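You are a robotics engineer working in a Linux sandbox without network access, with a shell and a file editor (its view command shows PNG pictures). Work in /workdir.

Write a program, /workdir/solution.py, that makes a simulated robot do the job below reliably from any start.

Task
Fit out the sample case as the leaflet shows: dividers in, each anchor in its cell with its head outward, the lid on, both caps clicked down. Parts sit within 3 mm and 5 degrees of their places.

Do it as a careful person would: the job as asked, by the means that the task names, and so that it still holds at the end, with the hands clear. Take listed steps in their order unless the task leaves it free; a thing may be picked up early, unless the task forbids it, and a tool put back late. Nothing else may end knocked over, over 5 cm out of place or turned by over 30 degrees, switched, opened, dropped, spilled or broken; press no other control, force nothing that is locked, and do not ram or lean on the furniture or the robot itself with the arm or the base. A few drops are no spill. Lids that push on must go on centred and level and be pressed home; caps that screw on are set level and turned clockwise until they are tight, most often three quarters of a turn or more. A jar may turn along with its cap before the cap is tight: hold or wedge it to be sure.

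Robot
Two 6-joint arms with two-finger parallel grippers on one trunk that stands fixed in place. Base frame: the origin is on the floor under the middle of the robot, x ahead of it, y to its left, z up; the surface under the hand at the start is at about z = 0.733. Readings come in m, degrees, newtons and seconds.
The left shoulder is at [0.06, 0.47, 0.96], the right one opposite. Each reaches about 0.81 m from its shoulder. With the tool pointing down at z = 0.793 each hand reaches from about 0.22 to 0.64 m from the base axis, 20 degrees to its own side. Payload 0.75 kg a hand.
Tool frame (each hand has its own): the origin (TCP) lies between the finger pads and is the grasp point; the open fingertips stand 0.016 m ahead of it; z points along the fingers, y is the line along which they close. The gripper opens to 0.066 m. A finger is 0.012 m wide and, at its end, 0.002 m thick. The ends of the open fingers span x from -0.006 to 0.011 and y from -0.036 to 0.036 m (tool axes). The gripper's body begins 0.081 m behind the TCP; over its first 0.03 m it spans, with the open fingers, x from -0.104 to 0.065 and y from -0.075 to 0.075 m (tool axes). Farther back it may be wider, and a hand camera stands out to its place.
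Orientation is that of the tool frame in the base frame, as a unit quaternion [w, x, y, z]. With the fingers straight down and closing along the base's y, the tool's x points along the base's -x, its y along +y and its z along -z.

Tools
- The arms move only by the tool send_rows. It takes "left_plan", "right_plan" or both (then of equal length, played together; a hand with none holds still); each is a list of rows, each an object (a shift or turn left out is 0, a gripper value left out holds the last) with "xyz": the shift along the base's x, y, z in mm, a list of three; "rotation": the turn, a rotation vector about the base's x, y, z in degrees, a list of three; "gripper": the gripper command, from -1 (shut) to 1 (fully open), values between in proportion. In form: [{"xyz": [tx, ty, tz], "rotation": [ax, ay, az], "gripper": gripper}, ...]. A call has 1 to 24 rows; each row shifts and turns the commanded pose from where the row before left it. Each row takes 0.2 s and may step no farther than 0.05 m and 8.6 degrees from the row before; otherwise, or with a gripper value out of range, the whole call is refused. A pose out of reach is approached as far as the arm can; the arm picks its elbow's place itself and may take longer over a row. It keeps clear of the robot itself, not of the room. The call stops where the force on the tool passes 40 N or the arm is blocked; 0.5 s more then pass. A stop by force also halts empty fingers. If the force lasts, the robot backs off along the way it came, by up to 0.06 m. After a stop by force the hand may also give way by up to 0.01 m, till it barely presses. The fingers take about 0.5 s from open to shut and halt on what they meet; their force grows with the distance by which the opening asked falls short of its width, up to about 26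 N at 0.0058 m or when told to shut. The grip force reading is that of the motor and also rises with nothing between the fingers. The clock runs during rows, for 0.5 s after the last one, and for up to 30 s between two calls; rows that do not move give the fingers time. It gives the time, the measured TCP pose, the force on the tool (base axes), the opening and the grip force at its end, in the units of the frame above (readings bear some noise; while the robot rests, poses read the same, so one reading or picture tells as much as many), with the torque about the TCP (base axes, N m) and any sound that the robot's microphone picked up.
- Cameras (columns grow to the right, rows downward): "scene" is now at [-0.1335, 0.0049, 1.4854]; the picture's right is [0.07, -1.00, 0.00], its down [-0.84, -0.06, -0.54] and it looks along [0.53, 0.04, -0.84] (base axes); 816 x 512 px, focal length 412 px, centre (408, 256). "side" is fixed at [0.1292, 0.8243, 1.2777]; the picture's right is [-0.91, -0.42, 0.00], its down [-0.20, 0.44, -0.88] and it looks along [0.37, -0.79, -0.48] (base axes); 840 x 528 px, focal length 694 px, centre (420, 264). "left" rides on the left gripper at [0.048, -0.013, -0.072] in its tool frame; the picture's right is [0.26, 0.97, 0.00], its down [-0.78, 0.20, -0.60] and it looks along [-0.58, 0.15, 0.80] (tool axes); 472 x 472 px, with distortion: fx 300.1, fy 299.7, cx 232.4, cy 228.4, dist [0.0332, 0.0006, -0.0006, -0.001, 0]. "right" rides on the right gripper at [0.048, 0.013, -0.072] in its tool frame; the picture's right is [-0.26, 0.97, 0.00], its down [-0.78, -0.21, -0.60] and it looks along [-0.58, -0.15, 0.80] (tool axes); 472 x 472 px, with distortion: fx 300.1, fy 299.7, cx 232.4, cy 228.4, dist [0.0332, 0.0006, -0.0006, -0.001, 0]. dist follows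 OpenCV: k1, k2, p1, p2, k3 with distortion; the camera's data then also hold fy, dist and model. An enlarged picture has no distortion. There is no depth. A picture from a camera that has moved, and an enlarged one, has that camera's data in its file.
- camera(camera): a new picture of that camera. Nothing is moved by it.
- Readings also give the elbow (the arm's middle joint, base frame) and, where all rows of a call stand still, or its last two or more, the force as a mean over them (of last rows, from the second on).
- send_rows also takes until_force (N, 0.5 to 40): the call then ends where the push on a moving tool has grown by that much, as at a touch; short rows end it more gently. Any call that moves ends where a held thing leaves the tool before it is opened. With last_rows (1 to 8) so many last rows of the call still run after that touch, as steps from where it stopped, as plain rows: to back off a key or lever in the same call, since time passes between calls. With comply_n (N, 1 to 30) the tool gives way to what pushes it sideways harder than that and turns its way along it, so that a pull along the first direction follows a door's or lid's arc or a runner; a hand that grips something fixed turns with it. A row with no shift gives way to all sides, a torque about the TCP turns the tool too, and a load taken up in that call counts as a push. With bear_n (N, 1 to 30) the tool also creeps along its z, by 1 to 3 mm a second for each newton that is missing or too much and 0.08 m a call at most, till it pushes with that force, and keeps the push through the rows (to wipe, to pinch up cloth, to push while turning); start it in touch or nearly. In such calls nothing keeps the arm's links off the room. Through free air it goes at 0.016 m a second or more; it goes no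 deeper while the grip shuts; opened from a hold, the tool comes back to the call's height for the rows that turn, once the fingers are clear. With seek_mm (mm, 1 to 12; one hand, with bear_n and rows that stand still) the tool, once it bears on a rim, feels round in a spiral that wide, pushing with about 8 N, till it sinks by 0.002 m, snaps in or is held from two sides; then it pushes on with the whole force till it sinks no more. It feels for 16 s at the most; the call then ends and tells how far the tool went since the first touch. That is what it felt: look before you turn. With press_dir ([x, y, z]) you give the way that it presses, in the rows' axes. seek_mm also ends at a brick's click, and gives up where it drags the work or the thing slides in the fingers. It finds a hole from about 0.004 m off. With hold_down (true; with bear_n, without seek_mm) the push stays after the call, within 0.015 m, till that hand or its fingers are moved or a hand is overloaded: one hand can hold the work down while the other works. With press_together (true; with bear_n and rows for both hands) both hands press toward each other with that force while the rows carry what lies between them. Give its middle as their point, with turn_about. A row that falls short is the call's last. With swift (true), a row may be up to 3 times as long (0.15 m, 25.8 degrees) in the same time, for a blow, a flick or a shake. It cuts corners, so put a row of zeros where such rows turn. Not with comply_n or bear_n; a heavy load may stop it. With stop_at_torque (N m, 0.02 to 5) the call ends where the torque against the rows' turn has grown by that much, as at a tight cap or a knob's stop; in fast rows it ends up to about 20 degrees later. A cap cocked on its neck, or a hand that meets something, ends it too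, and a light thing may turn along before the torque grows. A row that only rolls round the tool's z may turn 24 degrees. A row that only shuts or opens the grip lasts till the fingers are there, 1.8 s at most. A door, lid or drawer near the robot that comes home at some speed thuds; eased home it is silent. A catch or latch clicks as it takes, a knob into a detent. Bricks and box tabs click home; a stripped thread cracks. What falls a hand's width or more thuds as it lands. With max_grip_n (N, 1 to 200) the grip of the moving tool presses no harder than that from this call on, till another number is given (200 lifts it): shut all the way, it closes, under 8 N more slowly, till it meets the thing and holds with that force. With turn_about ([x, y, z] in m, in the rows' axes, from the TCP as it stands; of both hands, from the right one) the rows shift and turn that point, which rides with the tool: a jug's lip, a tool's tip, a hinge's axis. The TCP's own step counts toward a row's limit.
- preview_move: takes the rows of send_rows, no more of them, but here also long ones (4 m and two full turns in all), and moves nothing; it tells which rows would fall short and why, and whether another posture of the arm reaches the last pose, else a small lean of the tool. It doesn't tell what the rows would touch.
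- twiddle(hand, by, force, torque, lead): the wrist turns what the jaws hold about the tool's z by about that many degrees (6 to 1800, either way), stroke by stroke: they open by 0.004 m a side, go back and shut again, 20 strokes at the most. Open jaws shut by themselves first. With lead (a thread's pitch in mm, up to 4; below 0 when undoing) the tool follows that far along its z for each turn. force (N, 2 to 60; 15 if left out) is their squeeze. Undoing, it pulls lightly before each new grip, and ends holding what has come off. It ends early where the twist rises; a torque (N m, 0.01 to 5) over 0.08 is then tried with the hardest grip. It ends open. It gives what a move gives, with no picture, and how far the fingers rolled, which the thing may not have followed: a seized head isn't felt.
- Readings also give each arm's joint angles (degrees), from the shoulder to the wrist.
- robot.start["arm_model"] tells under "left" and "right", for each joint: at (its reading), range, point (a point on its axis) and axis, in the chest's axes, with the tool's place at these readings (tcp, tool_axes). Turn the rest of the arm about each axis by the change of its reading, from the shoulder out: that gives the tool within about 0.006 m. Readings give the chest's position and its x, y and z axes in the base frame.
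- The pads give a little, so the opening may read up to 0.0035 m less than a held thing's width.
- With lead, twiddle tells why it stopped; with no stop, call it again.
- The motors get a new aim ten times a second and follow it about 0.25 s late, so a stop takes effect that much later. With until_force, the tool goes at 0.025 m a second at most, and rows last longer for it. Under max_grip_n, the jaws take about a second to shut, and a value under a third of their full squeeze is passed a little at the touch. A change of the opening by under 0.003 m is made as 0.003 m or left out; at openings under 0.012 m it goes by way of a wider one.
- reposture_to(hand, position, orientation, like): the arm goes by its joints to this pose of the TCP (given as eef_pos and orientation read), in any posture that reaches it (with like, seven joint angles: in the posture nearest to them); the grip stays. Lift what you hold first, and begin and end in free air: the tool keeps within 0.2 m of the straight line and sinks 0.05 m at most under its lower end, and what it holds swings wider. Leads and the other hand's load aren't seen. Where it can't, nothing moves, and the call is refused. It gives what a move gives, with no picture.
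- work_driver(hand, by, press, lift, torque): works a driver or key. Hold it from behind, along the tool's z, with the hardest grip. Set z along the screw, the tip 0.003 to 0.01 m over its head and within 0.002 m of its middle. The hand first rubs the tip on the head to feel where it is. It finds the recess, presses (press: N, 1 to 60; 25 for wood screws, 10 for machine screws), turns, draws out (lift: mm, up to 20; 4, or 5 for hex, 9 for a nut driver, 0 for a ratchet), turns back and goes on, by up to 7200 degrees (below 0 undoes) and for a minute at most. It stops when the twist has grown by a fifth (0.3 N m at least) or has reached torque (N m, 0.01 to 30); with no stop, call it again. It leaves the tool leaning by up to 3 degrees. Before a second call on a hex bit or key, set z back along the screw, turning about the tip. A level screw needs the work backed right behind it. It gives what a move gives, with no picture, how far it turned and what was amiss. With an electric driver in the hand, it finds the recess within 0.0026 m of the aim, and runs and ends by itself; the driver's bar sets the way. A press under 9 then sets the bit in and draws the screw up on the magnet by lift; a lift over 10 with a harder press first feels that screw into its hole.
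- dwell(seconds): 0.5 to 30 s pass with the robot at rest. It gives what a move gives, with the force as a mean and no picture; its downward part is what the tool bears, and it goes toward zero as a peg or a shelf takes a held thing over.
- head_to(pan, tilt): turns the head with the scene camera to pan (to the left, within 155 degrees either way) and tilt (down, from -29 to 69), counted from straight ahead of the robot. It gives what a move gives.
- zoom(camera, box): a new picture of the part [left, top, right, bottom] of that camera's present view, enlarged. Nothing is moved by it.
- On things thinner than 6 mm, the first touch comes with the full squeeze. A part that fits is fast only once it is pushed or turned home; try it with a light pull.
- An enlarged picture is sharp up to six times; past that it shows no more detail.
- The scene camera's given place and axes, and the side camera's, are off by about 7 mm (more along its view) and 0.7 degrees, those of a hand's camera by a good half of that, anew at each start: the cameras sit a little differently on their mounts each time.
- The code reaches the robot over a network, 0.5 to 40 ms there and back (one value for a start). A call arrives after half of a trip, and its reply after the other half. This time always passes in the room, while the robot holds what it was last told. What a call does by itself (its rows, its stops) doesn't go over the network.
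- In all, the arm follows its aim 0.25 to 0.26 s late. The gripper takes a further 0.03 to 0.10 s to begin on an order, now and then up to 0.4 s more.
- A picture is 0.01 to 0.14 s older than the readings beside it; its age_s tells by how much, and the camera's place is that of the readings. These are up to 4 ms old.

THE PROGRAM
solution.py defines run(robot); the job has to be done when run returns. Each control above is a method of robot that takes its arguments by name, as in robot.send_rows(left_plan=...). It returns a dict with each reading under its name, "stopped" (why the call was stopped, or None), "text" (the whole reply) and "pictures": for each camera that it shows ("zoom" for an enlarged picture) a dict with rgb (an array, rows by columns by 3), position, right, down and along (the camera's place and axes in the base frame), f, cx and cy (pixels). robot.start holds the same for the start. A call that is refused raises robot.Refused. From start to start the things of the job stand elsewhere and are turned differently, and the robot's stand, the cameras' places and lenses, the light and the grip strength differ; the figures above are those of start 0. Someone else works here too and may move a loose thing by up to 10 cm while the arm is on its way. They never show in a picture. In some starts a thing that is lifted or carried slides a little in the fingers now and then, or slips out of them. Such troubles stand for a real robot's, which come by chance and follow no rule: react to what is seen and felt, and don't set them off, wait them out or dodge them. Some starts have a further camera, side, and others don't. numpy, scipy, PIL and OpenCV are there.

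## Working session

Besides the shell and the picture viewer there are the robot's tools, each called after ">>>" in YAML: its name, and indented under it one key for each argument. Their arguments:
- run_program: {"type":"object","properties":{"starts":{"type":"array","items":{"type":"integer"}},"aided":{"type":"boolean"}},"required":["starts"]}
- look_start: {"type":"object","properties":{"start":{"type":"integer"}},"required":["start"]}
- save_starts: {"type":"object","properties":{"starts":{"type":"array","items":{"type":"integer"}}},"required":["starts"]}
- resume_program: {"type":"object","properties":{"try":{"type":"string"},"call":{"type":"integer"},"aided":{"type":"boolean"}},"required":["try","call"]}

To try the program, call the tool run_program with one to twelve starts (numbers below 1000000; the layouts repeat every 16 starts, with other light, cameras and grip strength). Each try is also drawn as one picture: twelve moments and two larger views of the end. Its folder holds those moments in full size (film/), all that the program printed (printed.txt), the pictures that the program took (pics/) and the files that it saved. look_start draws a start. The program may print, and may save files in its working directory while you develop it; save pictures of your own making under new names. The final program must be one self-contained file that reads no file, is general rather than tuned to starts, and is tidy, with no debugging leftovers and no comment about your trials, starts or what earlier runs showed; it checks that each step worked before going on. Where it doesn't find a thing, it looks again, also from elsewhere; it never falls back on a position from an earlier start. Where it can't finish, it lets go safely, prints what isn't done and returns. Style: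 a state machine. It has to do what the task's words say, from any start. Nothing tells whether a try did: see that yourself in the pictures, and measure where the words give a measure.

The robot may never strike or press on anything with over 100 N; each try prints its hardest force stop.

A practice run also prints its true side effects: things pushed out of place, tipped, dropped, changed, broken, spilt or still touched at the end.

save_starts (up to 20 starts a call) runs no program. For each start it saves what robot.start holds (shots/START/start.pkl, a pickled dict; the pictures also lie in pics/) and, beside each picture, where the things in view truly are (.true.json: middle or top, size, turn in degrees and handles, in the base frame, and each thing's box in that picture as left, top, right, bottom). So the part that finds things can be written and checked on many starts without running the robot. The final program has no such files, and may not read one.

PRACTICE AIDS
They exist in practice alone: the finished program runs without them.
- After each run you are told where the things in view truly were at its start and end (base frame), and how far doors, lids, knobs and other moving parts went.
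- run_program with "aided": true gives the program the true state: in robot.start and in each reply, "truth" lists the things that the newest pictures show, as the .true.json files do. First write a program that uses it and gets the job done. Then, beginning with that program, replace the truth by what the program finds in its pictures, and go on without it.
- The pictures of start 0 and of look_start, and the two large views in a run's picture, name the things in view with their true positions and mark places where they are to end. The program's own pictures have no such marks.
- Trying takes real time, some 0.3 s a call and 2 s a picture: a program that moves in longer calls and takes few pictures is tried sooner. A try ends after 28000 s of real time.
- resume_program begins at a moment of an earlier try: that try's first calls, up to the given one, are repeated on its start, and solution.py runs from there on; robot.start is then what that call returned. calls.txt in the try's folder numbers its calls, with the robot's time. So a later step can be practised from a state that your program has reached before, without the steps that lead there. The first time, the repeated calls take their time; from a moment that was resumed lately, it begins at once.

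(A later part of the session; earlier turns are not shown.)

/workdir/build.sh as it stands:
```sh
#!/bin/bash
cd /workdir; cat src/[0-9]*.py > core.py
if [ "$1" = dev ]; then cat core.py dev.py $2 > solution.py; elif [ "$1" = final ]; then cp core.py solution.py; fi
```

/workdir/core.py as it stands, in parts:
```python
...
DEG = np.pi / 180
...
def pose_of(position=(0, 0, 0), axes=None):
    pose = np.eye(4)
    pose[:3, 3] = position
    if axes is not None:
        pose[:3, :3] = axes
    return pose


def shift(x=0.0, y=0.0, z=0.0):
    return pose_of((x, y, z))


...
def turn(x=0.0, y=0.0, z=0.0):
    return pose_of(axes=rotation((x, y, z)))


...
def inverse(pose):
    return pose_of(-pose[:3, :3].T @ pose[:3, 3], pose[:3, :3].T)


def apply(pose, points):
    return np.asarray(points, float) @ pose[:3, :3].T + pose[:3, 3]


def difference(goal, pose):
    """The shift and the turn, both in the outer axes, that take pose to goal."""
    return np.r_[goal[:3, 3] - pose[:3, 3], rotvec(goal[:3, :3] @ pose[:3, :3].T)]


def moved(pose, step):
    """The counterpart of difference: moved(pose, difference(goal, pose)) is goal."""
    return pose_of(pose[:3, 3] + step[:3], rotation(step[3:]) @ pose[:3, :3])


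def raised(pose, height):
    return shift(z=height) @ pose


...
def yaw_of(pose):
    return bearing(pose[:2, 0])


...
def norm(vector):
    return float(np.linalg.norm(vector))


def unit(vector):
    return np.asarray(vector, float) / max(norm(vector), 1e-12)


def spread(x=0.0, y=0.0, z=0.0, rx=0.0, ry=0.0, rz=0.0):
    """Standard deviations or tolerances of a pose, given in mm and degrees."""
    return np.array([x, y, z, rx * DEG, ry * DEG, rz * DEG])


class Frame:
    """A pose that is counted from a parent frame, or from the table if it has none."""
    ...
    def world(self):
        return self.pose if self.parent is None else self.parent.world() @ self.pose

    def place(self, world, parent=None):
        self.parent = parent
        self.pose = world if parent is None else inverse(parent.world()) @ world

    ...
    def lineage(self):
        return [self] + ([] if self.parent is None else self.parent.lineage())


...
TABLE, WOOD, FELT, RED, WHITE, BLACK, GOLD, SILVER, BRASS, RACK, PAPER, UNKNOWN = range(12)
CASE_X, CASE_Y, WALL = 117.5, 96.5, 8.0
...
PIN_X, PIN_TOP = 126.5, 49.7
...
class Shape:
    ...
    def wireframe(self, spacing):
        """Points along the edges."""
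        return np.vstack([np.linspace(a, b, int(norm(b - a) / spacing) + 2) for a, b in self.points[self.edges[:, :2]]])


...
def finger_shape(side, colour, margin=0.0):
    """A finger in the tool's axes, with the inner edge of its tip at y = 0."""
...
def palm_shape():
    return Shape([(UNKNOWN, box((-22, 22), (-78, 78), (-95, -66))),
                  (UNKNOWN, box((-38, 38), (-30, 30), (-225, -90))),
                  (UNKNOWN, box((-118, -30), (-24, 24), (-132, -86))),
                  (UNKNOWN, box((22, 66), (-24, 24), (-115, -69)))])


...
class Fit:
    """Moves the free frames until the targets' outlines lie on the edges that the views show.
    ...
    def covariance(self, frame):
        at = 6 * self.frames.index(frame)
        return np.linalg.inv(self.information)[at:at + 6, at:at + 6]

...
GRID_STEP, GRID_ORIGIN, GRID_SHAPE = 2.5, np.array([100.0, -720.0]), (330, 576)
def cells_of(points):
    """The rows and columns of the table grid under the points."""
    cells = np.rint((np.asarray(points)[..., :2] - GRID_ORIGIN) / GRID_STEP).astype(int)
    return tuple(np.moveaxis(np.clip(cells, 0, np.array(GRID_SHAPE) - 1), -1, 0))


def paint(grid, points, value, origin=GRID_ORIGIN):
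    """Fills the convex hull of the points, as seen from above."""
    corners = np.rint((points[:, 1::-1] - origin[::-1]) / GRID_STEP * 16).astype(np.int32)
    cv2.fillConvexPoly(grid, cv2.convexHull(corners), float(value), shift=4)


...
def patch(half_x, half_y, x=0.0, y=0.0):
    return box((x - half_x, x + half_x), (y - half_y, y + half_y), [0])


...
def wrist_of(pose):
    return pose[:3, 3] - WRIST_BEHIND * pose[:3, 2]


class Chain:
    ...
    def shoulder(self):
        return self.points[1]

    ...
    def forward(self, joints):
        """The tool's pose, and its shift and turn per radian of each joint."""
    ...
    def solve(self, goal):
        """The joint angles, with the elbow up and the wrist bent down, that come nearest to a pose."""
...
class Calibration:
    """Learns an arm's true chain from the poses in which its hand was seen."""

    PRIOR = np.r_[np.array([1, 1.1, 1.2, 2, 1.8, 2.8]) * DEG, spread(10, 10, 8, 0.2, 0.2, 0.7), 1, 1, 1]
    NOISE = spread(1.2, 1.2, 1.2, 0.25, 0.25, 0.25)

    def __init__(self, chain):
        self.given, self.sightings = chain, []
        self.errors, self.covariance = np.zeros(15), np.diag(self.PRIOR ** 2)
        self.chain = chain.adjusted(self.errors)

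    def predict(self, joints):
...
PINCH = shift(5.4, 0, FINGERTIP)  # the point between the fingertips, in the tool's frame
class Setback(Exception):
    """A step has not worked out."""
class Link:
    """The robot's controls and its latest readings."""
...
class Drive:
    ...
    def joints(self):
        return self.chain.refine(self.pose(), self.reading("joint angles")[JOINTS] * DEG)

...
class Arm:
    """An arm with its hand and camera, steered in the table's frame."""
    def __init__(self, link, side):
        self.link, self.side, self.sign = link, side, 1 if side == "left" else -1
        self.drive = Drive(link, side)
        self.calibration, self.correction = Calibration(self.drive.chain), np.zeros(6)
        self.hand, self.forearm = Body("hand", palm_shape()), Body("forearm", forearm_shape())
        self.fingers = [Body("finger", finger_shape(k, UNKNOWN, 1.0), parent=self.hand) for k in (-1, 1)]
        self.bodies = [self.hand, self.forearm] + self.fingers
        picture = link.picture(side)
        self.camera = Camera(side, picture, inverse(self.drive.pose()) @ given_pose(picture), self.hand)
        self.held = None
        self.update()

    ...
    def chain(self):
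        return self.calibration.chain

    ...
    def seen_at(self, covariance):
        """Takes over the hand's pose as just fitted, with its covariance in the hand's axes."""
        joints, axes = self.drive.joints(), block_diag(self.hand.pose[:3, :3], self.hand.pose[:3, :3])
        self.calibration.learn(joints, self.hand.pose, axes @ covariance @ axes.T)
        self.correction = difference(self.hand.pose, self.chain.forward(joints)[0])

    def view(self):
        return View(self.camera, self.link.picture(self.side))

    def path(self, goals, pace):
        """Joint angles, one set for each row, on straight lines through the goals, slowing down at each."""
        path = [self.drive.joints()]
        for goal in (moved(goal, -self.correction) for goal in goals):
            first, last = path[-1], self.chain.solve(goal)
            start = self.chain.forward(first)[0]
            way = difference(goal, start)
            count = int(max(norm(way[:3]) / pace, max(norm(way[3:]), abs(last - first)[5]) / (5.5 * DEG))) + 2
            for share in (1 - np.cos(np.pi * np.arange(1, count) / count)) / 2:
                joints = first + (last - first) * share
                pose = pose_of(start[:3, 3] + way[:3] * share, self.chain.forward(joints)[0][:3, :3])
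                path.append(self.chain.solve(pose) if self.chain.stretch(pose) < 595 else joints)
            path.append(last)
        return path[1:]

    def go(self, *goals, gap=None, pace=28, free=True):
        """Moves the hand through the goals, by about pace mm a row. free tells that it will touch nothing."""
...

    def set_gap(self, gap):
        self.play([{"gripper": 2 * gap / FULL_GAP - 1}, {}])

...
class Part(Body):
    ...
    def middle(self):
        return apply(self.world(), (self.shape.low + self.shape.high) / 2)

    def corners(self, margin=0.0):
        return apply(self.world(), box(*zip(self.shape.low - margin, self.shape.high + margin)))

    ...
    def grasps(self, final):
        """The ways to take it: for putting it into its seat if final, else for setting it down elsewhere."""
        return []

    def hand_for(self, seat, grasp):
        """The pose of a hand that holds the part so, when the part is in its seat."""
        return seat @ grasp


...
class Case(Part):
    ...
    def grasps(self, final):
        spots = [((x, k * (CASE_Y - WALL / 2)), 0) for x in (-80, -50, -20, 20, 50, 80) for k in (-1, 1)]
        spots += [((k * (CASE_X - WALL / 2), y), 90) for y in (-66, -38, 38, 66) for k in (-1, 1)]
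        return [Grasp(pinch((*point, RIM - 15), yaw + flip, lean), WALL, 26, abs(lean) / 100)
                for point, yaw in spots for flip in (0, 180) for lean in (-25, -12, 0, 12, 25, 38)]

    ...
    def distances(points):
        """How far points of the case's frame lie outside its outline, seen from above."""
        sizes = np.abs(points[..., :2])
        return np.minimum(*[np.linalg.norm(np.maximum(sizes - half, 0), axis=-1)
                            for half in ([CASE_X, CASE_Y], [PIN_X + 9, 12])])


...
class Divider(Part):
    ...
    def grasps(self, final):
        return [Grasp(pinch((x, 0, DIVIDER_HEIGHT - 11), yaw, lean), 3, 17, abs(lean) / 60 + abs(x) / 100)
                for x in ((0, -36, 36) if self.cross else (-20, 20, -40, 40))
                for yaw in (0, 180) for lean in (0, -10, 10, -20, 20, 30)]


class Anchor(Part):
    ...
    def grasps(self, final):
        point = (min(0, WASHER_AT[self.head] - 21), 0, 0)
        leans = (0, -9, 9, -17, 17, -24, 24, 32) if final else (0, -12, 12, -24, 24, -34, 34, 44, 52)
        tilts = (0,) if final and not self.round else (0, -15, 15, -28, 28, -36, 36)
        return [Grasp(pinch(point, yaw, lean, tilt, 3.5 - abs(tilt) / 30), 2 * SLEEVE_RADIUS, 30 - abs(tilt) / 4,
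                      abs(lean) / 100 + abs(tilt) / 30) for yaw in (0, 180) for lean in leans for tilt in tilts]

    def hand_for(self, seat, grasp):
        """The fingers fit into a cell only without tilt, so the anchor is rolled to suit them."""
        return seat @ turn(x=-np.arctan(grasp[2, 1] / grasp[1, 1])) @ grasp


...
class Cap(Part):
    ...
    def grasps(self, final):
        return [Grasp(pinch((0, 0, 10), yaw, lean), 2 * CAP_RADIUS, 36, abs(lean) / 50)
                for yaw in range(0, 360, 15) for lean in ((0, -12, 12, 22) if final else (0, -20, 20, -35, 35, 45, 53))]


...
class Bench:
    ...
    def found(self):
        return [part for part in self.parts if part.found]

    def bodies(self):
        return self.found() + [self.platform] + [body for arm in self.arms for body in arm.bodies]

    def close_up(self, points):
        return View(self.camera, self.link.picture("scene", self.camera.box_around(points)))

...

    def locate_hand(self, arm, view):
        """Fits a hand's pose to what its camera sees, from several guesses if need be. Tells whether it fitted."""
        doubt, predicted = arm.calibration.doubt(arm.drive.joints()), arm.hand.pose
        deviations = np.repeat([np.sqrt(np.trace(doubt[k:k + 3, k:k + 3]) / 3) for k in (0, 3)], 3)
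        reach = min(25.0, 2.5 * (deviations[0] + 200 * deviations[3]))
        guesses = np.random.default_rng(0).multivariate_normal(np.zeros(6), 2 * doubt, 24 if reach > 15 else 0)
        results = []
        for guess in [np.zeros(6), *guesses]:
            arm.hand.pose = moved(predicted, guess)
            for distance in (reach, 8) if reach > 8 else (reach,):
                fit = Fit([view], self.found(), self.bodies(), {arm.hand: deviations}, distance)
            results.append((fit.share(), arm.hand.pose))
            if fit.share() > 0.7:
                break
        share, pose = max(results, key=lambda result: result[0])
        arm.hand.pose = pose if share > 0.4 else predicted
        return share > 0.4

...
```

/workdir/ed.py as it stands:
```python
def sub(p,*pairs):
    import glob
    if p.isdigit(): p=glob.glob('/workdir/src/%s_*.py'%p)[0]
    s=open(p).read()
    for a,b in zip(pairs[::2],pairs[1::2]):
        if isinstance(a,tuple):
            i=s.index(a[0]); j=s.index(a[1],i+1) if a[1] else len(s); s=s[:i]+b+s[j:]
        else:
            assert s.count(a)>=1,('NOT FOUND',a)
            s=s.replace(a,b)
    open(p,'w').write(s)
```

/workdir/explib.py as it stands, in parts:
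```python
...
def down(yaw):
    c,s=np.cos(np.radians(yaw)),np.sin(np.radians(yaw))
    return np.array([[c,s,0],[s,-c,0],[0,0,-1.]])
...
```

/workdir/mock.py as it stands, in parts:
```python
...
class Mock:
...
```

```bash
cd /workdir && python3 - <<'E'
from ed import sub
sub('70',"(-25, -12, 0, 12, 25, 38)","(0, -12, 12, -25, 25, -38)","(0, -10, 10, -20, 20, 30)]","(0, -10, 10, -20, 20, -30)]","-24, 24, 32)","-24, 24, -32)","34, 44, 52)","34, -44, -52)","30, 42)","30, -42)","12, 22)","12, -22)","35, 45, 53)","35, -45, -53)")
sub('50',"0.7), 1, 1, 1]","0.7), 2, 1, 1]")
sub('60',"        self.held = None\n","        self.held, self.grip = None, Frame(PINCH, self.hand)\n",
"    def set_gap(self, gap):",'''    def miss(self, goal, points):
        """How far points of the hand's frame are from where they would be with the hand at the goal."""
        return apply(self.hand.pose, points) - apply(goal, points)

    def settle(self, goal, points, tolerance, tries=4):
        """Moves on until the points are within the tolerance (level, upright) of their places."""
        for attempt in range(tries + 1):
            miss = self.miss(goal, points)
            if np.linalg.norm(miss[:, :2], axis=1).max() < tolerance[0] and np.abs(miss[:, 2]).max() < tolerance[1]:
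                return True
            if attempt < tries:
                self.go(goal, pace=8)
        return False

    def hold(self, part):
        """From now on the part moves with the hand, by way of the grip, in which it may slide."""
        self.held, self.grip.pose = part, PINCH
        part.place(part.world(), self.grip)

    def set_gap(self, gap):''')
sub('80',("    def locate_hand",None),'''    def scenery(self):
        return [part for part in self.found() if all(part is not arm.held for arm in self.arms)]

    def locate_hand(self, arm, view):
        """Fits a hand's pose to what its camera sees, from several guesses if need be. Tells whether it fitted."""
        doubt, predicted = arm.calibration.doubt(arm.drive.joints()), arm.hand.pose
        deviations = np.repeat([np.sqrt(np.trace(doubt[k:k + 3, k:k + 3]) / 3) for k in (0, 3)], 3)
        reach = min(25.0, 2.5 * (deviations[0] + 200 * deviations[3]))
        guesses = np.random.default_rng(0).multivariate_normal(np.zeros(6), 2 * doubt, 24 if reach > 15 else 0)
        results = []
        for guess in [np.zeros(6), *guesses]:
            arm.hand.pose = moved(predicted, guess)
            for distance in (reach, 8) if reach > 8 else (reach,):
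                fit = Fit([view], self.scenery(), self.bodies(), {arm.hand: deviations}, distance)
            results.append((fit.share(), arm.hand.pose))
            if fit.share() > 0.7:
                break
        share, pose = max(results, key=lambda result: result[0])
        arm.hand.pose = pose if share > 0.4 else predicted
        return share > 0.4

    def refit(self, part, frame, views, play, guesses):
        """Fits a part by moving a frame, from where that is and from guesses around it. Gives the best fit."""
        start, results = frame.pose, []
        for guess in [np.eye(4), *guesses]:
            frame.pose = start @ guess
            for reach in (5, 3):
                fit = Fit(views, [part], self.bodies(), {frame: play}, reach)
            results.append((fit.share() - 0.01 * bool(results), frame.pose, fit))
            if fit.share() > 0.93:
                break
        _, frame.pose, fit = max(results, key=lambda result: result[0])
        return fit

    def look(self, arm, part=None):
        """Measures the hand, the part that it holds or is about to take, and what lies around them."""
        around = arm.hand.pose[:3, 3] if part is None else part.middle()
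        views = [arm.view(), self.close_up(apply(shift(*around[:2], 30), patch(130, 200)))]
        located = self.locate_hand(arm, views[0])
        if part is None and not located:
            raise Setback(f"the {arm.side} camera does not see what it should")
        free = {other: other.play for other in self.scenery()}
        free[arm.hand] = spread(2, 2, 2, 0.6, 0.6, 0.6)
        if part is not None:
            slides = [shift(x=-5), shift(x=5)]
            if part is arm.held:
                fit = self.refit(part, arm.grip, views, spread(3, 0.4, 3, 1, 4, 0.5), slides)
                free[arm.grip] = spread(1, 0.3, 1, 0.5, 1, 0.3)
            else:
                fit = self.refit(part, part, views, part.play * 6, slides)
            if fit.share() < 0.4:
                raise Setback(f"the {part.name} is not where it was")
        fit = Fit(views, self.found(), self.bodies(), free, 3)
        arm.seen_at(fit.covariance(arm.hand))
        return fit


''')
E
cat > src/85_plans.py <<'E'
# ---------------------------------------------------------------------------------------------- plans

Plan = collections.namedtuple("Plan", "arm part grasp goal seat")
Plan.__doc__ = "Which arm takes which part how, and where it goes: to a goal on the table, or to a seat in the case."

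MAX_STRAIN = 1.1


class Planner:
    """Chooses grasps, places and ways that the arms can manage without touching anything else."""

    def __init__(self, bench):
        self.bench, self.arms = bench, bench.arms
        self.palm = palm_shape().wireframe(14)
        self.fingers = {k: finger_shape(k, BLACK).wireframe(4) for k in (-1, 1)}

    def hand_points(self, gap):
        return np.vstack([self.palm] + [points + [0, k * gap / 2, 0] for k, points in self.fingers.items()])

    def clearance(self, points, ignore=(), limit=20.0):
        """How near the points come to the things on the table and to the robot's platform."""
        return min(body.shape.distance(apply(inverse(body.world()), points), limit)
                   for body in self.bench.scenery() + [self.bench.platform] if body not in ignore)

    def effort(self, arm, pose, gap, ignore):
        """What speaks against holding the hand so: strain and lack of room."""
        strain = arm.chain.strain(pose)
        if strain > MAX_STRAIN:
            return np.inf
        points = apply(pose, self.hand_points(gap))
        room = min(self.clearance(points, ignore), points[:len(self.palm), 2].min())
        return strain ** 2 + max(0, 1 - room / 8) ** 2 * 3 if room > 0 else np.inf

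    def best_plan(self, part, targets, final):
        """The easiest way to take a part to one of the targets: seats if final, else poses on the table."""
        frame, options = self.bench.case.world() if final else np.eye(4), []
        for arm, grasp in itertools.product(self.arms, part.grasps(final)):
            pick = part.world() @ grasp.pose
            if arm.chain.stretch(pick) < 600:
                cost = grasp.cost + self.effort(arm, pick, grasp.gap, [part])
                options += [(cost, arm, grasp, target) for target in targets]
        best_cost, best = np.inf, None
        for cost, arm, grasp, target in sorted(options, key=lambda option: option[0]):
            if cost >= best_cost:
                break
            put = raised(part.hand_for(frame @ target, grasp.pose), 24) if final else target @ grasp.pose
            cost += self.effort(arm, put, grasp.width if final else grasp.gap, [part])
            cost += 0.03 * norm(difference(put, part.world() @ grasp.pose)[3:])
            if cost < best_cost:
                best_cost, best = cost, Plan(arm, part, grasp, *((None, target) if final else (target, None)))
        return best

    def aside_plan(self, part, case_poses):
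        """A way to set a part down on a free spot in easy reach, clear of the case in all the given poses."""
        taken = np.float32(~self.bench.table)
        taken[:cells_of([225, 0])[0]] = 1
        for other in self.bench.found():
            if other is not part:
                paint(taken, other.corners(12 if other.shape.high[2] > 25 else 0), 1)
        for pose in case_poses:
            paint(taken, apply(pose, patch(PIN_X + 20, CASE_Y + 20)), 1)
        room = cv2.distanceTransform(np.uint8(taken == 0), cv2.DIST_L2, 5) * GRID_STEP
        spots = np.array(list(itertools.product(range(240, 600, 10), range(-600, 601, 10))), float)
        stretch = np.min([np.linalg.norm(spots - arm.chain.shoulder[:2], axis=1) for arm in self.arms], axis=0)
        way = np.linalg.norm(spots - part.middle()[:2], axis=1)
        options = []
        for yaw in np.arange(-180, 180, 30) * DEG:
            lie = turn(z=yaw) @ shift(*-part.world()[:2, 3]) @ part.world()
            lie = raised(lie, -apply(lie, part.shape.points)[:, 2].min())
            line = apply(lie, np.linspace(*part.ends(), 7))[:, :2]
            free = np.minimum(room[cells_of(spots[:, None] + line)].min(axis=1) + 10, room[cells_of(spots)])
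            cost = way / 500 + np.maximum(0, 50 - free) / 15 + np.maximum(0, stretch - 480) / 60 + abs(yaw) / 8
            usable = np.flatnonzero((free > 30) & (stretch < 555) & (stretch > 240))
            options += [(cost[i], shift(*spots[i]) @ lie) for i in usable]
        goals = []
        for _, goal in sorted(options, key=lambda option: option[0]):
            if len(goals) < 60 and all(norm(difference(goal, other) / spread(40, 40, 40, 25, 25, 25)) > 1 for other in goals):
                goals.append(goal)
        plans = (self.best_plan(part, goals[first:first + 3], False) for first in range(0, len(goals), 3))
        return next(filter(None, plans), None)

    def route(self, arm, goal):
        """Waypoints to a goal: up, across at the lowest height that is clear, and down."""
        points, start = self.hand_points(arm.gap), arm.hand.pose
        if arm.held:
            points = np.vstack([points, apply(arm.grip.pose @ arm.held.pose, arm.held.bounds)])
        for height in (65, 90, 120, 160):
            ends = [arm.within_reach(raised(pose, max(0, height - apply(pose, points)[:, 2].min())))
                    for pose in (start, goal)]
            poses = [arm.chain.forward(joints)[0] for joints in arm.path(ends[1:], 40, ends[0])]
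            if self.clearance(np.vstack([apply(pose, points) for pose in poses])) > 14:
                break
        return ends

    # Moving the case

    def case_stretch(self, pose):
        """How far the arms must stretch, leaning the hands a little, to fill the case at a pose."""
        def stretch(part_middles, points, give):
            arm = min(self.arms, key=lambda arm: norm(arm.chain.shoulder - np.mean(part_middles, axis=0)))
            offsets = np.abs(apply(inverse(pose), arm.chain.shoulder) - points)[:, :2]
            return np.linalg.norm(np.maximum(offsets - give, 0), axis=1).max()

        bench = self.bench
        return max(stretch([anchor.middle() for anchor in bench.anchors[:1]], patch(55.5, 72), (55, 0)),
                   stretch([bench.rack.middle()], patch(0, 54), (55, 0)),
                   stretch([bench.rack.middle()], patch(0, 0), (0, 35)))

    def case_way(self):
        """The poses through which to slide the case into reach, and the small parts that lie in that way."""
        bench, start = self.bench, self.bench.case.world()
        others = [part for part in bench.found() if bench.case not in part.lineage()]
        outlines = [apply(part.world(), part.bounds[part.bounds[:, 2] == part.shape.low[2]]) for part in others]
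        points, firsts = np.vstack(outlines), np.cumsum([0] + [len(outline) for outline in outlines[:-1]])
        small = np.array([isinstance(part, (Anchor, Cap)) for part in others])

        def gaps(pose):
            return np.minimum.reduceat(Case.distances(apply(inverse(pose), points)), firsts)

        def cost_of(goal):
            cells, feet = apply(goal, patch(55.5, 72)), apply(goal, patch(CASE_X - 12, CASE_Y - 12))
            if cells[:, 0].min() < 272 or not bench.table[cells_of(feet)].all():
                return np.inf
            return max(self.case_stretch(goal), 545) + norm(difference(goal, start) / spread(40, 40, 40, 10, 10, 10))

        goals = [shift(x, y) @ turn(z=yaw_of(start) + yaw * DEG)
                 for x in range(345, 430, 8) for y in range(-80, 101, 10) for yaw in range(-90, 91, 10)]
        best, margins = (cost_of(start) - 10, [start], []), np.minimum(gaps(start) - 2, 12)
        for cost, goal in sorted(((cost_of(goal), goal) for goal in goals), key=lambda option: option[0]):
            if cost >= best[0]:
                break
            for lag in (1, 2, 0.6):
                way = [moved(start, difference(goal, start) * np.repeat([t, t ** lag], 3)) for t in np.arange(11) / 10]
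                blocking = (np.min([gaps(pose) for pose in way], axis=0) < margins) | (gaps(goal) < 20)
                total = cost + 4 * blocking.sum() + abs(lag - 1)
                if total < best[0] and not np.any(blocking & ~small):
                    best = total, way, list(itertools.compress(others, blocking))
        return best[1:]

    def case_plan(self, way):
        """The hold on a wall of the case with which an arm gets farthest along a way, and that part of the way."""
        case, options = self.bench.case, []
        for arm, grasp in itertools.product(self.arms, case.grasps(False)):
            count = next((i for i, pose in enumerate(way) if arm.chain.stretch(pose @ grasp.pose) > 595), len(way))
            if count > 2:
                lever = np.cross(grasp.pose[:3, 3], unit((inverse(way[0]) @ way[count - 1] @ grasp.pose - grasp.pose)[:3, 3]))
                options.append((grasp.cost + abs(lever[2]) / 80 + (len(way) - count) / 2, arm, grasp, count))
        best_cost, best = np.inf, None
        for cost, arm, grasp, count in sorted(options, key=lambda option: option[0]):
            for i in (0, count - 1, count // 2):
                if cost < best_cost:
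                    cost += self.effort(arm, way[i] @ grasp.pose, grasp.gap, [case]) / 2
            if cost < best_cost:
                best_cost, best = cost, Plan(arm, case, grasp, way[:count], None)
        return best


E
python3 - <<'E'
import sys; sys.path.insert(0,'/workdir')
from ed import sub
sub('60','''    def path(self, goals, pace):''','''    def within_reach(self, pose):
        """The pose, drawn toward the shoulder if the arm would have to stretch out for it."""
        inward = unit((self.chain.shoulder - wrist_of(pose)) * [1, 1, 0])
        return shift(*inward * max(0, self.chain.stretch(pose) - 594)) @ pose

    def path(self, goals, pace, start=None):''',"path = [self.drive.joints()]","path = [self.drive.joints() if start is None else self.chain.solve(start)]",
"            start = self.chain.forward(first)[0]\n            way = difference(goal, start)","            origin = self.chain.forward(first)[0]\n            way = difference(goal, origin)","pose_of(start[:3, 3] + way","pose_of(origin[:3, 3] + way")
E
./build.sh; cat > tmp/t19.py <<'E'
import sys,time; sys.path.insert(0,'.')
from core import *; from mock import Mock; from multiprocessing import Pool
np.set_printoptions(precision=0,suppress=True)
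def lean(P): return '%d/%d'%(np.arcsin(P[2,0])/DEG,np.arcsin(P[2,1])/DEG)
def job(n):
    m=Mock(n); link=Link(m); b=m.b; b.arms=[Arm(link,s) for s in ('left','right')]; b.table=m.table; b.platform=m.extra[0]; p=Planner(b); t=time.time(); o=[]
    def aside(part,way):
        pl=p.aside_plan(part,way)
        if not pl: o.append('NO-ASIDE %s %s'%(part.name,part.middle())); return
        H=part.world()@pl.grasp.pose; o.append('aside[%s %s %s %.1f>%s]'%(part.name[:9],part.middle()[:2],lean(H),pl.arm.chain.strain(H),pl.goal[:2,3])); part.place(pl.goal); return True
    for k in range(3):
        way,bl=p.case_way()
        if len(way)==1: break
        o.append('case %s %d -> %s %d str %d'%(way[0][:2,3],yaw_of(way[0])/DEG,way[-1][:2,3],yaw_of(way[-1])/DEG,p.case_stretch(way[-1])))
        for x in bl: aside(x,way)
        pl=p.case_plan(way)
        if not pl: o.append('NO CASE PLAN'); break
        o.append('%s %s %s %d;'%(pl.arm.side,pl.grasp.pose[:2,3],lean(pl.grasp.pose),len(pl.goal))); b.case.pose=pl.goal[-1]
    o.append('%.0fs\n   '%(time.time()-t)); used=[]
    for x in b.dividers+b.anchors+[b.lid]+b.caps:
        seats=[s for s in x.seats if not any(norm(s[:3,3]-u)<1 for u in used)]; pl=p.best_plan(x,seats,True)
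        if not pl and isinstance(x,(Anchor,Cap,Lid)) and aside(x,[b.case.pose]): pl=p.best_plan(x,seats,True)
        if not pl: o.append('FAIL '+x.name); continue
        H=x.world()@pl.grasp.pose; o.append('%s%s(%d,%d)'%(pl.arm.side[0],lean(H),10*pl.arm.chain.strain(H),10*pl.arm.chain.strain(x.hand_for(b.case.pose@pl.seat,pl.grasp.pose)))); x.pose,x.parent=pl.seat,b.case; used.append(pl.seat[:3,3])
    return '%d '%n+' '.join(o)+' %.0fs'%(time.time()-t)
for r in Pool(2).map(job,eval(sys.argv[1])): print(r.replace('.]',']').replace('. ',' '))
E
export OMP_NUM_THREADS=1; python3 tmp/t19.py "range(16)" 2>&1 | tail -32
```

```text
0 case [491 -75] -92 -> [353  20] -82 str 571 aside[gold hook [433 135] -4/0 0.1>[460 430]] aside[gold stud [337 165] 3/0 0.0>[330 400]] aside[silver ho [506 160] 4/0 0.1>[530 450]] aside[silver do [300  45] -3/0 0.0>[380 460]] aside[first cap [331 -41] 0/0 0.0>[ 500 -280]] right [114  69] -12/0 11; 5s
    r0/0(0,7) r0/0(0,0) r0/0(0,2) r0/0(0,6) r19/0(0,3) l-4/0(0,0) l-4/0(0,0) NO-ASIDE gold dome anchor [708 198  10] FAIL gold dome anchor l3/0(0,0) l2/0(0,0) l13/0(0,8) l-21/0(0,2) l-20/0(0,1) l-3/-35(7,8) l-11/0(0,1) r-19/0(0,0) r0/0(0,0) NO-ASIDE second cap [631  25   9] FAIL second cap 10s
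1 case [556  63] -90 -> [361  30] -90 str 577 aside[gold stud [406 193] 3/0 0.0>[400 290]] aside[first cap [408 -41] 0/0 0.5>[ 480 -380]] aside[second ca [399 116] 0/0 0.0>[310 340]] left [ 12 -92] 12/0 11; 4s
    r0/0(0,7) r0/0(0,2) r0/0(0,4) r0/0(0,5) r20/0(0,3) l-4/0(0,5) l-4/0(0,1) l4/27(4,0) l3/0(0,0) l-2/0(0,0) l-21/0(0,7) l-21/0(1,3) l3/0(0,7) l3/27(5,4) l2/0(0,1) r-30/0(2,2) r0/0(0,0) l0/0(1,0) 7s
2 case [ 574 -131] 11 -> [401  40] 81 str 604 aside[gold hook [540 121] 6/-14 0.4>[470 400]] aside[gold stud [470  91] 8/0 0.4>[400 430]] aside[silver do [397 136] 3/0 0.0>[560 410]] aside[first cap [363   9] -20/0 0.0>[ 340 -180]] right [-114   61] 0/0 11; 3s
    r-20/0(0,11) r0/0(0,4) r-20/0(0,1) r-20/0(0,4) r-30/0(0,4) l4/0(0,0) l4/0(0,3) l20/-14(1,3) l20/0(0,8) NO-ASIDE gold countersunk anchor [712 140  10] FAIL gold countersunk anchor l4/0(0,0) aside[silver ho [606 124] -4/27 0.7>[400 280]] l4/0(0,0) l-3/0(0,0) NO-ASIDE silver stud anchor [654 111  10] FAIL silver stud anchor l6/0(0,6) r20/0(0,3) r0/0(0,0) aside[second ca [ 331 -237] 0/0 0.0>[ 330 -240]] FAIL second cap 9s
3 case [526 -31] -90 -> [345  30] -90 str 568 aside[gold stud [375 146] 3/0 0.0>[390 470]] aside[silver do [295 170] -3/0 0.0>[330 240]] aside[second ca [358  38] -20/0 0.2>[ 450 -230]] left [-114  -71] 0/0 11; 4s
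    r0/0(0,9) r0/0(0,1) r0/0(0,3) r0/0(0,6) r19/0(0,1) l-4/0(0,3) l-4/0(0,0) l3/-27(5,0) l3/0(0,0) l2/0(0,0) l13/0(0,7) l13/0(0,3) l-3/0(0,7) l-3/-14(5,4) l2/0(0,1) r20/0(2,3) r0/0(0,0) aside[second ca [ 450 -230] 0/0 0.0>[ 450 -230]] FAIL second cap 8s
4 case [560 -30] 99 -> [409  30] 89 str 609 aside[gold hook [536 194] 7/0 0.4>[410 450]] aside[silver do [390 139] 3/0 0.0>[420 260]] aside[first cap [ 371 -120] 0/0 0.0>[ 370 -210]] aside[second ca [376  -3] 20/0 0.0>[ 370 -270]] left [77 92] -12/0 11; 4s
    r-19/0(0,6) r0/0(0,6) r0/0(0,6) r-19/0(0,5) r-29/0(0,6) l4/0(0,2) l13/0(0,2) NO-ASIDE gold dome anchor [755 363  10] FAIL gold dome anchor l20/0(5,9) l-33/-14(3,11) l4/0(0,0) aside[silver ho [602 201] 4/-14 0.5>[520 330]] l-4/0(0,0) l-3/0(0,0) l15/-35(8,0) l6/0(0,5) r-41/0(9,0) r0/0(0,0) aside[second ca [ 370 -270] 0/0 0.0>[ 370 -250]] FAIL second cap 9s
5 case [500   8] -89 -> [345  30] -89 str 566 aside[gold stud [409 214] 3/0 0.0>[410 270]] aside[silver do [353 145] -3/0 0.0>[300 270]] aside[first cap [298  39] 0/0 0.0>[370 500]] aside[second ca [303 146] 0/0 0.0>[500 460]] left [-114  -71] 0/0 11; 5s
    r0/0(0,9) r0/0(0,1) r0/0(0,3) r0/0(0,6) r19/0(0,1) l-4/0(0,3) l-4/0(0,0) l3/0(4,0) l3/0(0,0) l2/0(0,0) l13/0(0,7) l13/0(0,3) l3/0(1,6) l-3/-14(5,4) l-2/0(0,2) r-19/0(0,3) l0/0(0,0) l-22/0(0,5) 8s
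6 case [486  87] -74 -> [353  30] -84 str 571 aside[first cap [271 -53] 0/0 0.0>[ 360 -420]] aside[second ca [325  94] 0/0 0.0>[510 470]] left [-24  92] -38/0 11; 3s
    r0/0(0,5) r0/0(0,1) r0/0(0,4) r0/0(0,5) r20/0(0,4) aside[gold eye  [244 415] 4/-14 0.0>[350 570]] l-4/0(0,3) l-4/0(0,0) l3/0(0,0) l3/0(0,0) l2/0(0,0) l13/0(0,7) l13/0(0,3) l12/14(0,2) l-12/0(0,1) l-11/0(3,0) r20/0(0,2) r0/0(0,0) l0/0(0,0) 8s
7 case [550   0] 84 -> [353  20] 94 str 574 aside[gold stud [399 206] 3/0 0.0>[370 380]] aside[silver do [322 159] -3/0 0.0>[420 480]] aside[first cap [316  53] 0/0 0.0>[330 470]] aside[second ca [ 354 -126] 0/0 0.0>[ 410 -180]] right [-21  92] -25/0 11; 5s
    r0/0(1,7) r0/0(1,0) r0/0(0,2) r0/0(0,6) r20/0(0,2) l-4/0(0,2) l13/0(0,0) l11/-27(5,3) l20/0(0,3) l26/0(1,5) l4/0(0,0) l13/0(3,2) l-3/0(0,0) l-3/-27(4,0) l-2/0(0,2) r10/0(0,4) l0/0(2,0) r0/0(0,0) 8s
8 case [511  41] -102 -> [353  20] -82 str 571 aside[first cap [332  86] 20/0 0.6>[ 450 -190]] aside[second ca [278  88] 0/0 0.0>[270 210]] right [ 60 -92] 25/0 11; 3s
    r0/0(0,8) r0/0(0,0) r0/0(0,2) r0/0(0,7) r19/0(0,3) l-4/0(2,4) l-4/0(0,0) l3/0(0,0) l3/0(0,0) l2/0(0,0) l13/0(0,8) l-21/0(0,2) l-20/0(3,1) l-12/-14(1,2) l-11/0(0,1) r9/0(0,3) r0/0(0,0) l0/0(0,0) 6s
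9 case [465  15] -87 -> [353  30] -87 str 568 aside[gold stud [344 221] 3/0 0.0>[410 380]] aside[silver do [292 199] -3/0 0.0>[310 260]] aside[second ca [338 -38] 0/0 0.0>[ 470 -210]] right [-10 -92] 25/0 11; 4s
    r0/0(0,5) r0/0(0,1) r0/0(0,4) r0/0(0,8) r20/0(0,3) l4/0(1,0) l-4/0(0,0) l3/-14(6,0) l3/0(0,0) l6/0(3,0) l13/0(2,7) l13/0(0,3) l-3/0(1,9) l-5/14(6,10) l10/27(0,0) r20/0(7,3) aside[first cap [604  97] 34/0 0.7>[480 240]] l0/0(0,0) r0/0(0,0) 8s
10 case [486   1] -97 -> [353  30] -87 str 569 aside[gold stud [297 148] 3/0 0.0>[400 260]] aside[second ca [293  -8] 0/0 0.0>[ 410 -190]] right [ 17 -92] -12/0 11; 3s
    r-20/0(1,1) r0/0(0,1) r0/0(0,4) r0/0(0,4) r20/0(0,3) l4/0(0,0) l-4/0(0,0) l11/-35(9,1) l3/0(0,0) l2/0(0,0) l13/0(0,7) l-21/0(5,1) l12/0(0,2) l3/27(3,3) l-2/0(0,3) r19/0(0,3) NO-ASIDE first cap [629 -29   9] FAIL first cap r0/0(0,0) 7s
11 case [544 -30] -90 -> [401  30] -90 str 604 aside[gold hook [544 181] -4/-14 0.1>[530 450]] aside[gold stud [475 179] -3/0 0.0>[460 460]] aside[silver do [399 133] 3/0 0.0>[390 470]] aside[second ca [355  27] 0/0 0.2>[430 230]] left [-51 -92] -25/0 11; 4s
    r-20/0(0,9) r0/0(0,5) r0/0(0,5) r-20/0(0,4) r-30/0(0,5) l12/0(0,3) l4/0(0,1) l3/-35(9,1) l3/0(0,0) l-2/-14(2,0) l21/0(10,12) aside[silver ho [596 175] 16/-14 0.4>[530 430]] l21/0(0,6) l20/0(0,4) aside[silver st [657 189] 17/-27 0.7>[540 440]] l12/0(0,3) l2/0(0,4) r20/0(0,6) l0/0(0,0) l-21/0(0,11) 8s
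12 case [455 -34] -92 -> [353  20] -82 str 572 aside[gold hook [402 176] 4/0 0.0>[450 450]] aside[gold stud [329 188] 3/0 0.0>[330 220]] aside[silver do [251 121] 3/14 0.0>[300 460]] aside[first cap [308  51] 0/0 0.0>[370 440]] aside[second ca [317 -53] 0/0 0.0>[ 290 -210]] right [-10 -92] 25/0 11; 6s
    r0/0(1,7) r0/0(0,0) r0/0(0,2) r0/0(0,6) r20/0(0,3) l-4/0(0,4) l-4/0(0,0) l3/0(0,0) l3/0(0,0) l2/0(0,0) l13/0(0,8) l-21/0(0,2) l-20/0(0,1) l-12/-14(2,2) l-11/0(0,1) r-10/0(0,4) l0/0(0,0) r0/0(0,0) 9s
13 case [597  30] -79 -> [401  40] -89 str 602 aside[silver do [405 210] 3/0 0.0>[360 280]] aside[first cap [ 423 -111] 0/0 0.0>[ 450 -460]] aside[second ca [423   1] 20/0 0.2>[ 390 -470]] left [-30 -92] 25/0 11; 3s
    r-19/0(0,7) r0/0(0,6) r-20/0(0,2) r-20/0(0,6) r-30/0(0,7) l12/0(2,2) l4/0(0,0) l11/-27(7,4) l3/0(0,0) l-2/0(1,0) l-36/0(0,7) l21/0(2,5) l12/0(3,5) l-11/-27(3,3) l2/0(0,3) r-30/0(3,6) r0/0(0,0) aside[second ca [ 390 -470] 0/0 0.0>[ 390 -470]] FAIL second cap 7s
14 case [444  20] -93 -> [353  20] -83 str 572 aside[silver do [287 124] 3/0 0.0>[300 450]] aside[second ca [297 -75] 0/0 0.0>[ 350 -440]] right [ 28 -92] 12/0 11; 3s
    r0/0(0,7) r0/0(0,0) r0/0(0,2) r0/0(0,6) r20/0(0,3) l-4/0(0,1) l-4/0(0,0) l5/0(2,0) l3/0(0,0) l2/0(0,0) l13/0(0,8) l-21/0(0,2) l12/0(0,3) l-3/-35(8,8) l-11/0(0,1) r10/0(0,3) NO-ASIDE first cap [615 -18   9] FAIL first cap r0/0(0,0) 7s
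15 case [488  74] 4 -> [369  40] 14 str 598 left [-114  -41] -12/0 11; 1s
    r0/0(0,8) r0/0(0,2) r0/0(0,7) r-20/0(0,5) r-30/0(0,8) l28/0(0,0) l4/0(0,0) l-3/14(5,0) l-3/0(0,4) l6/0(0,10) l-4/0(0,0) l4/0(0,0) l3/0(1,3) l12/14(3,8) aside[silver co [376 442] 2/0 0.0>[380 440]] FAIL silver countersunk anchor r30/0(3,0) l0/0(0,0) l-21/0(10,0) 5s
```

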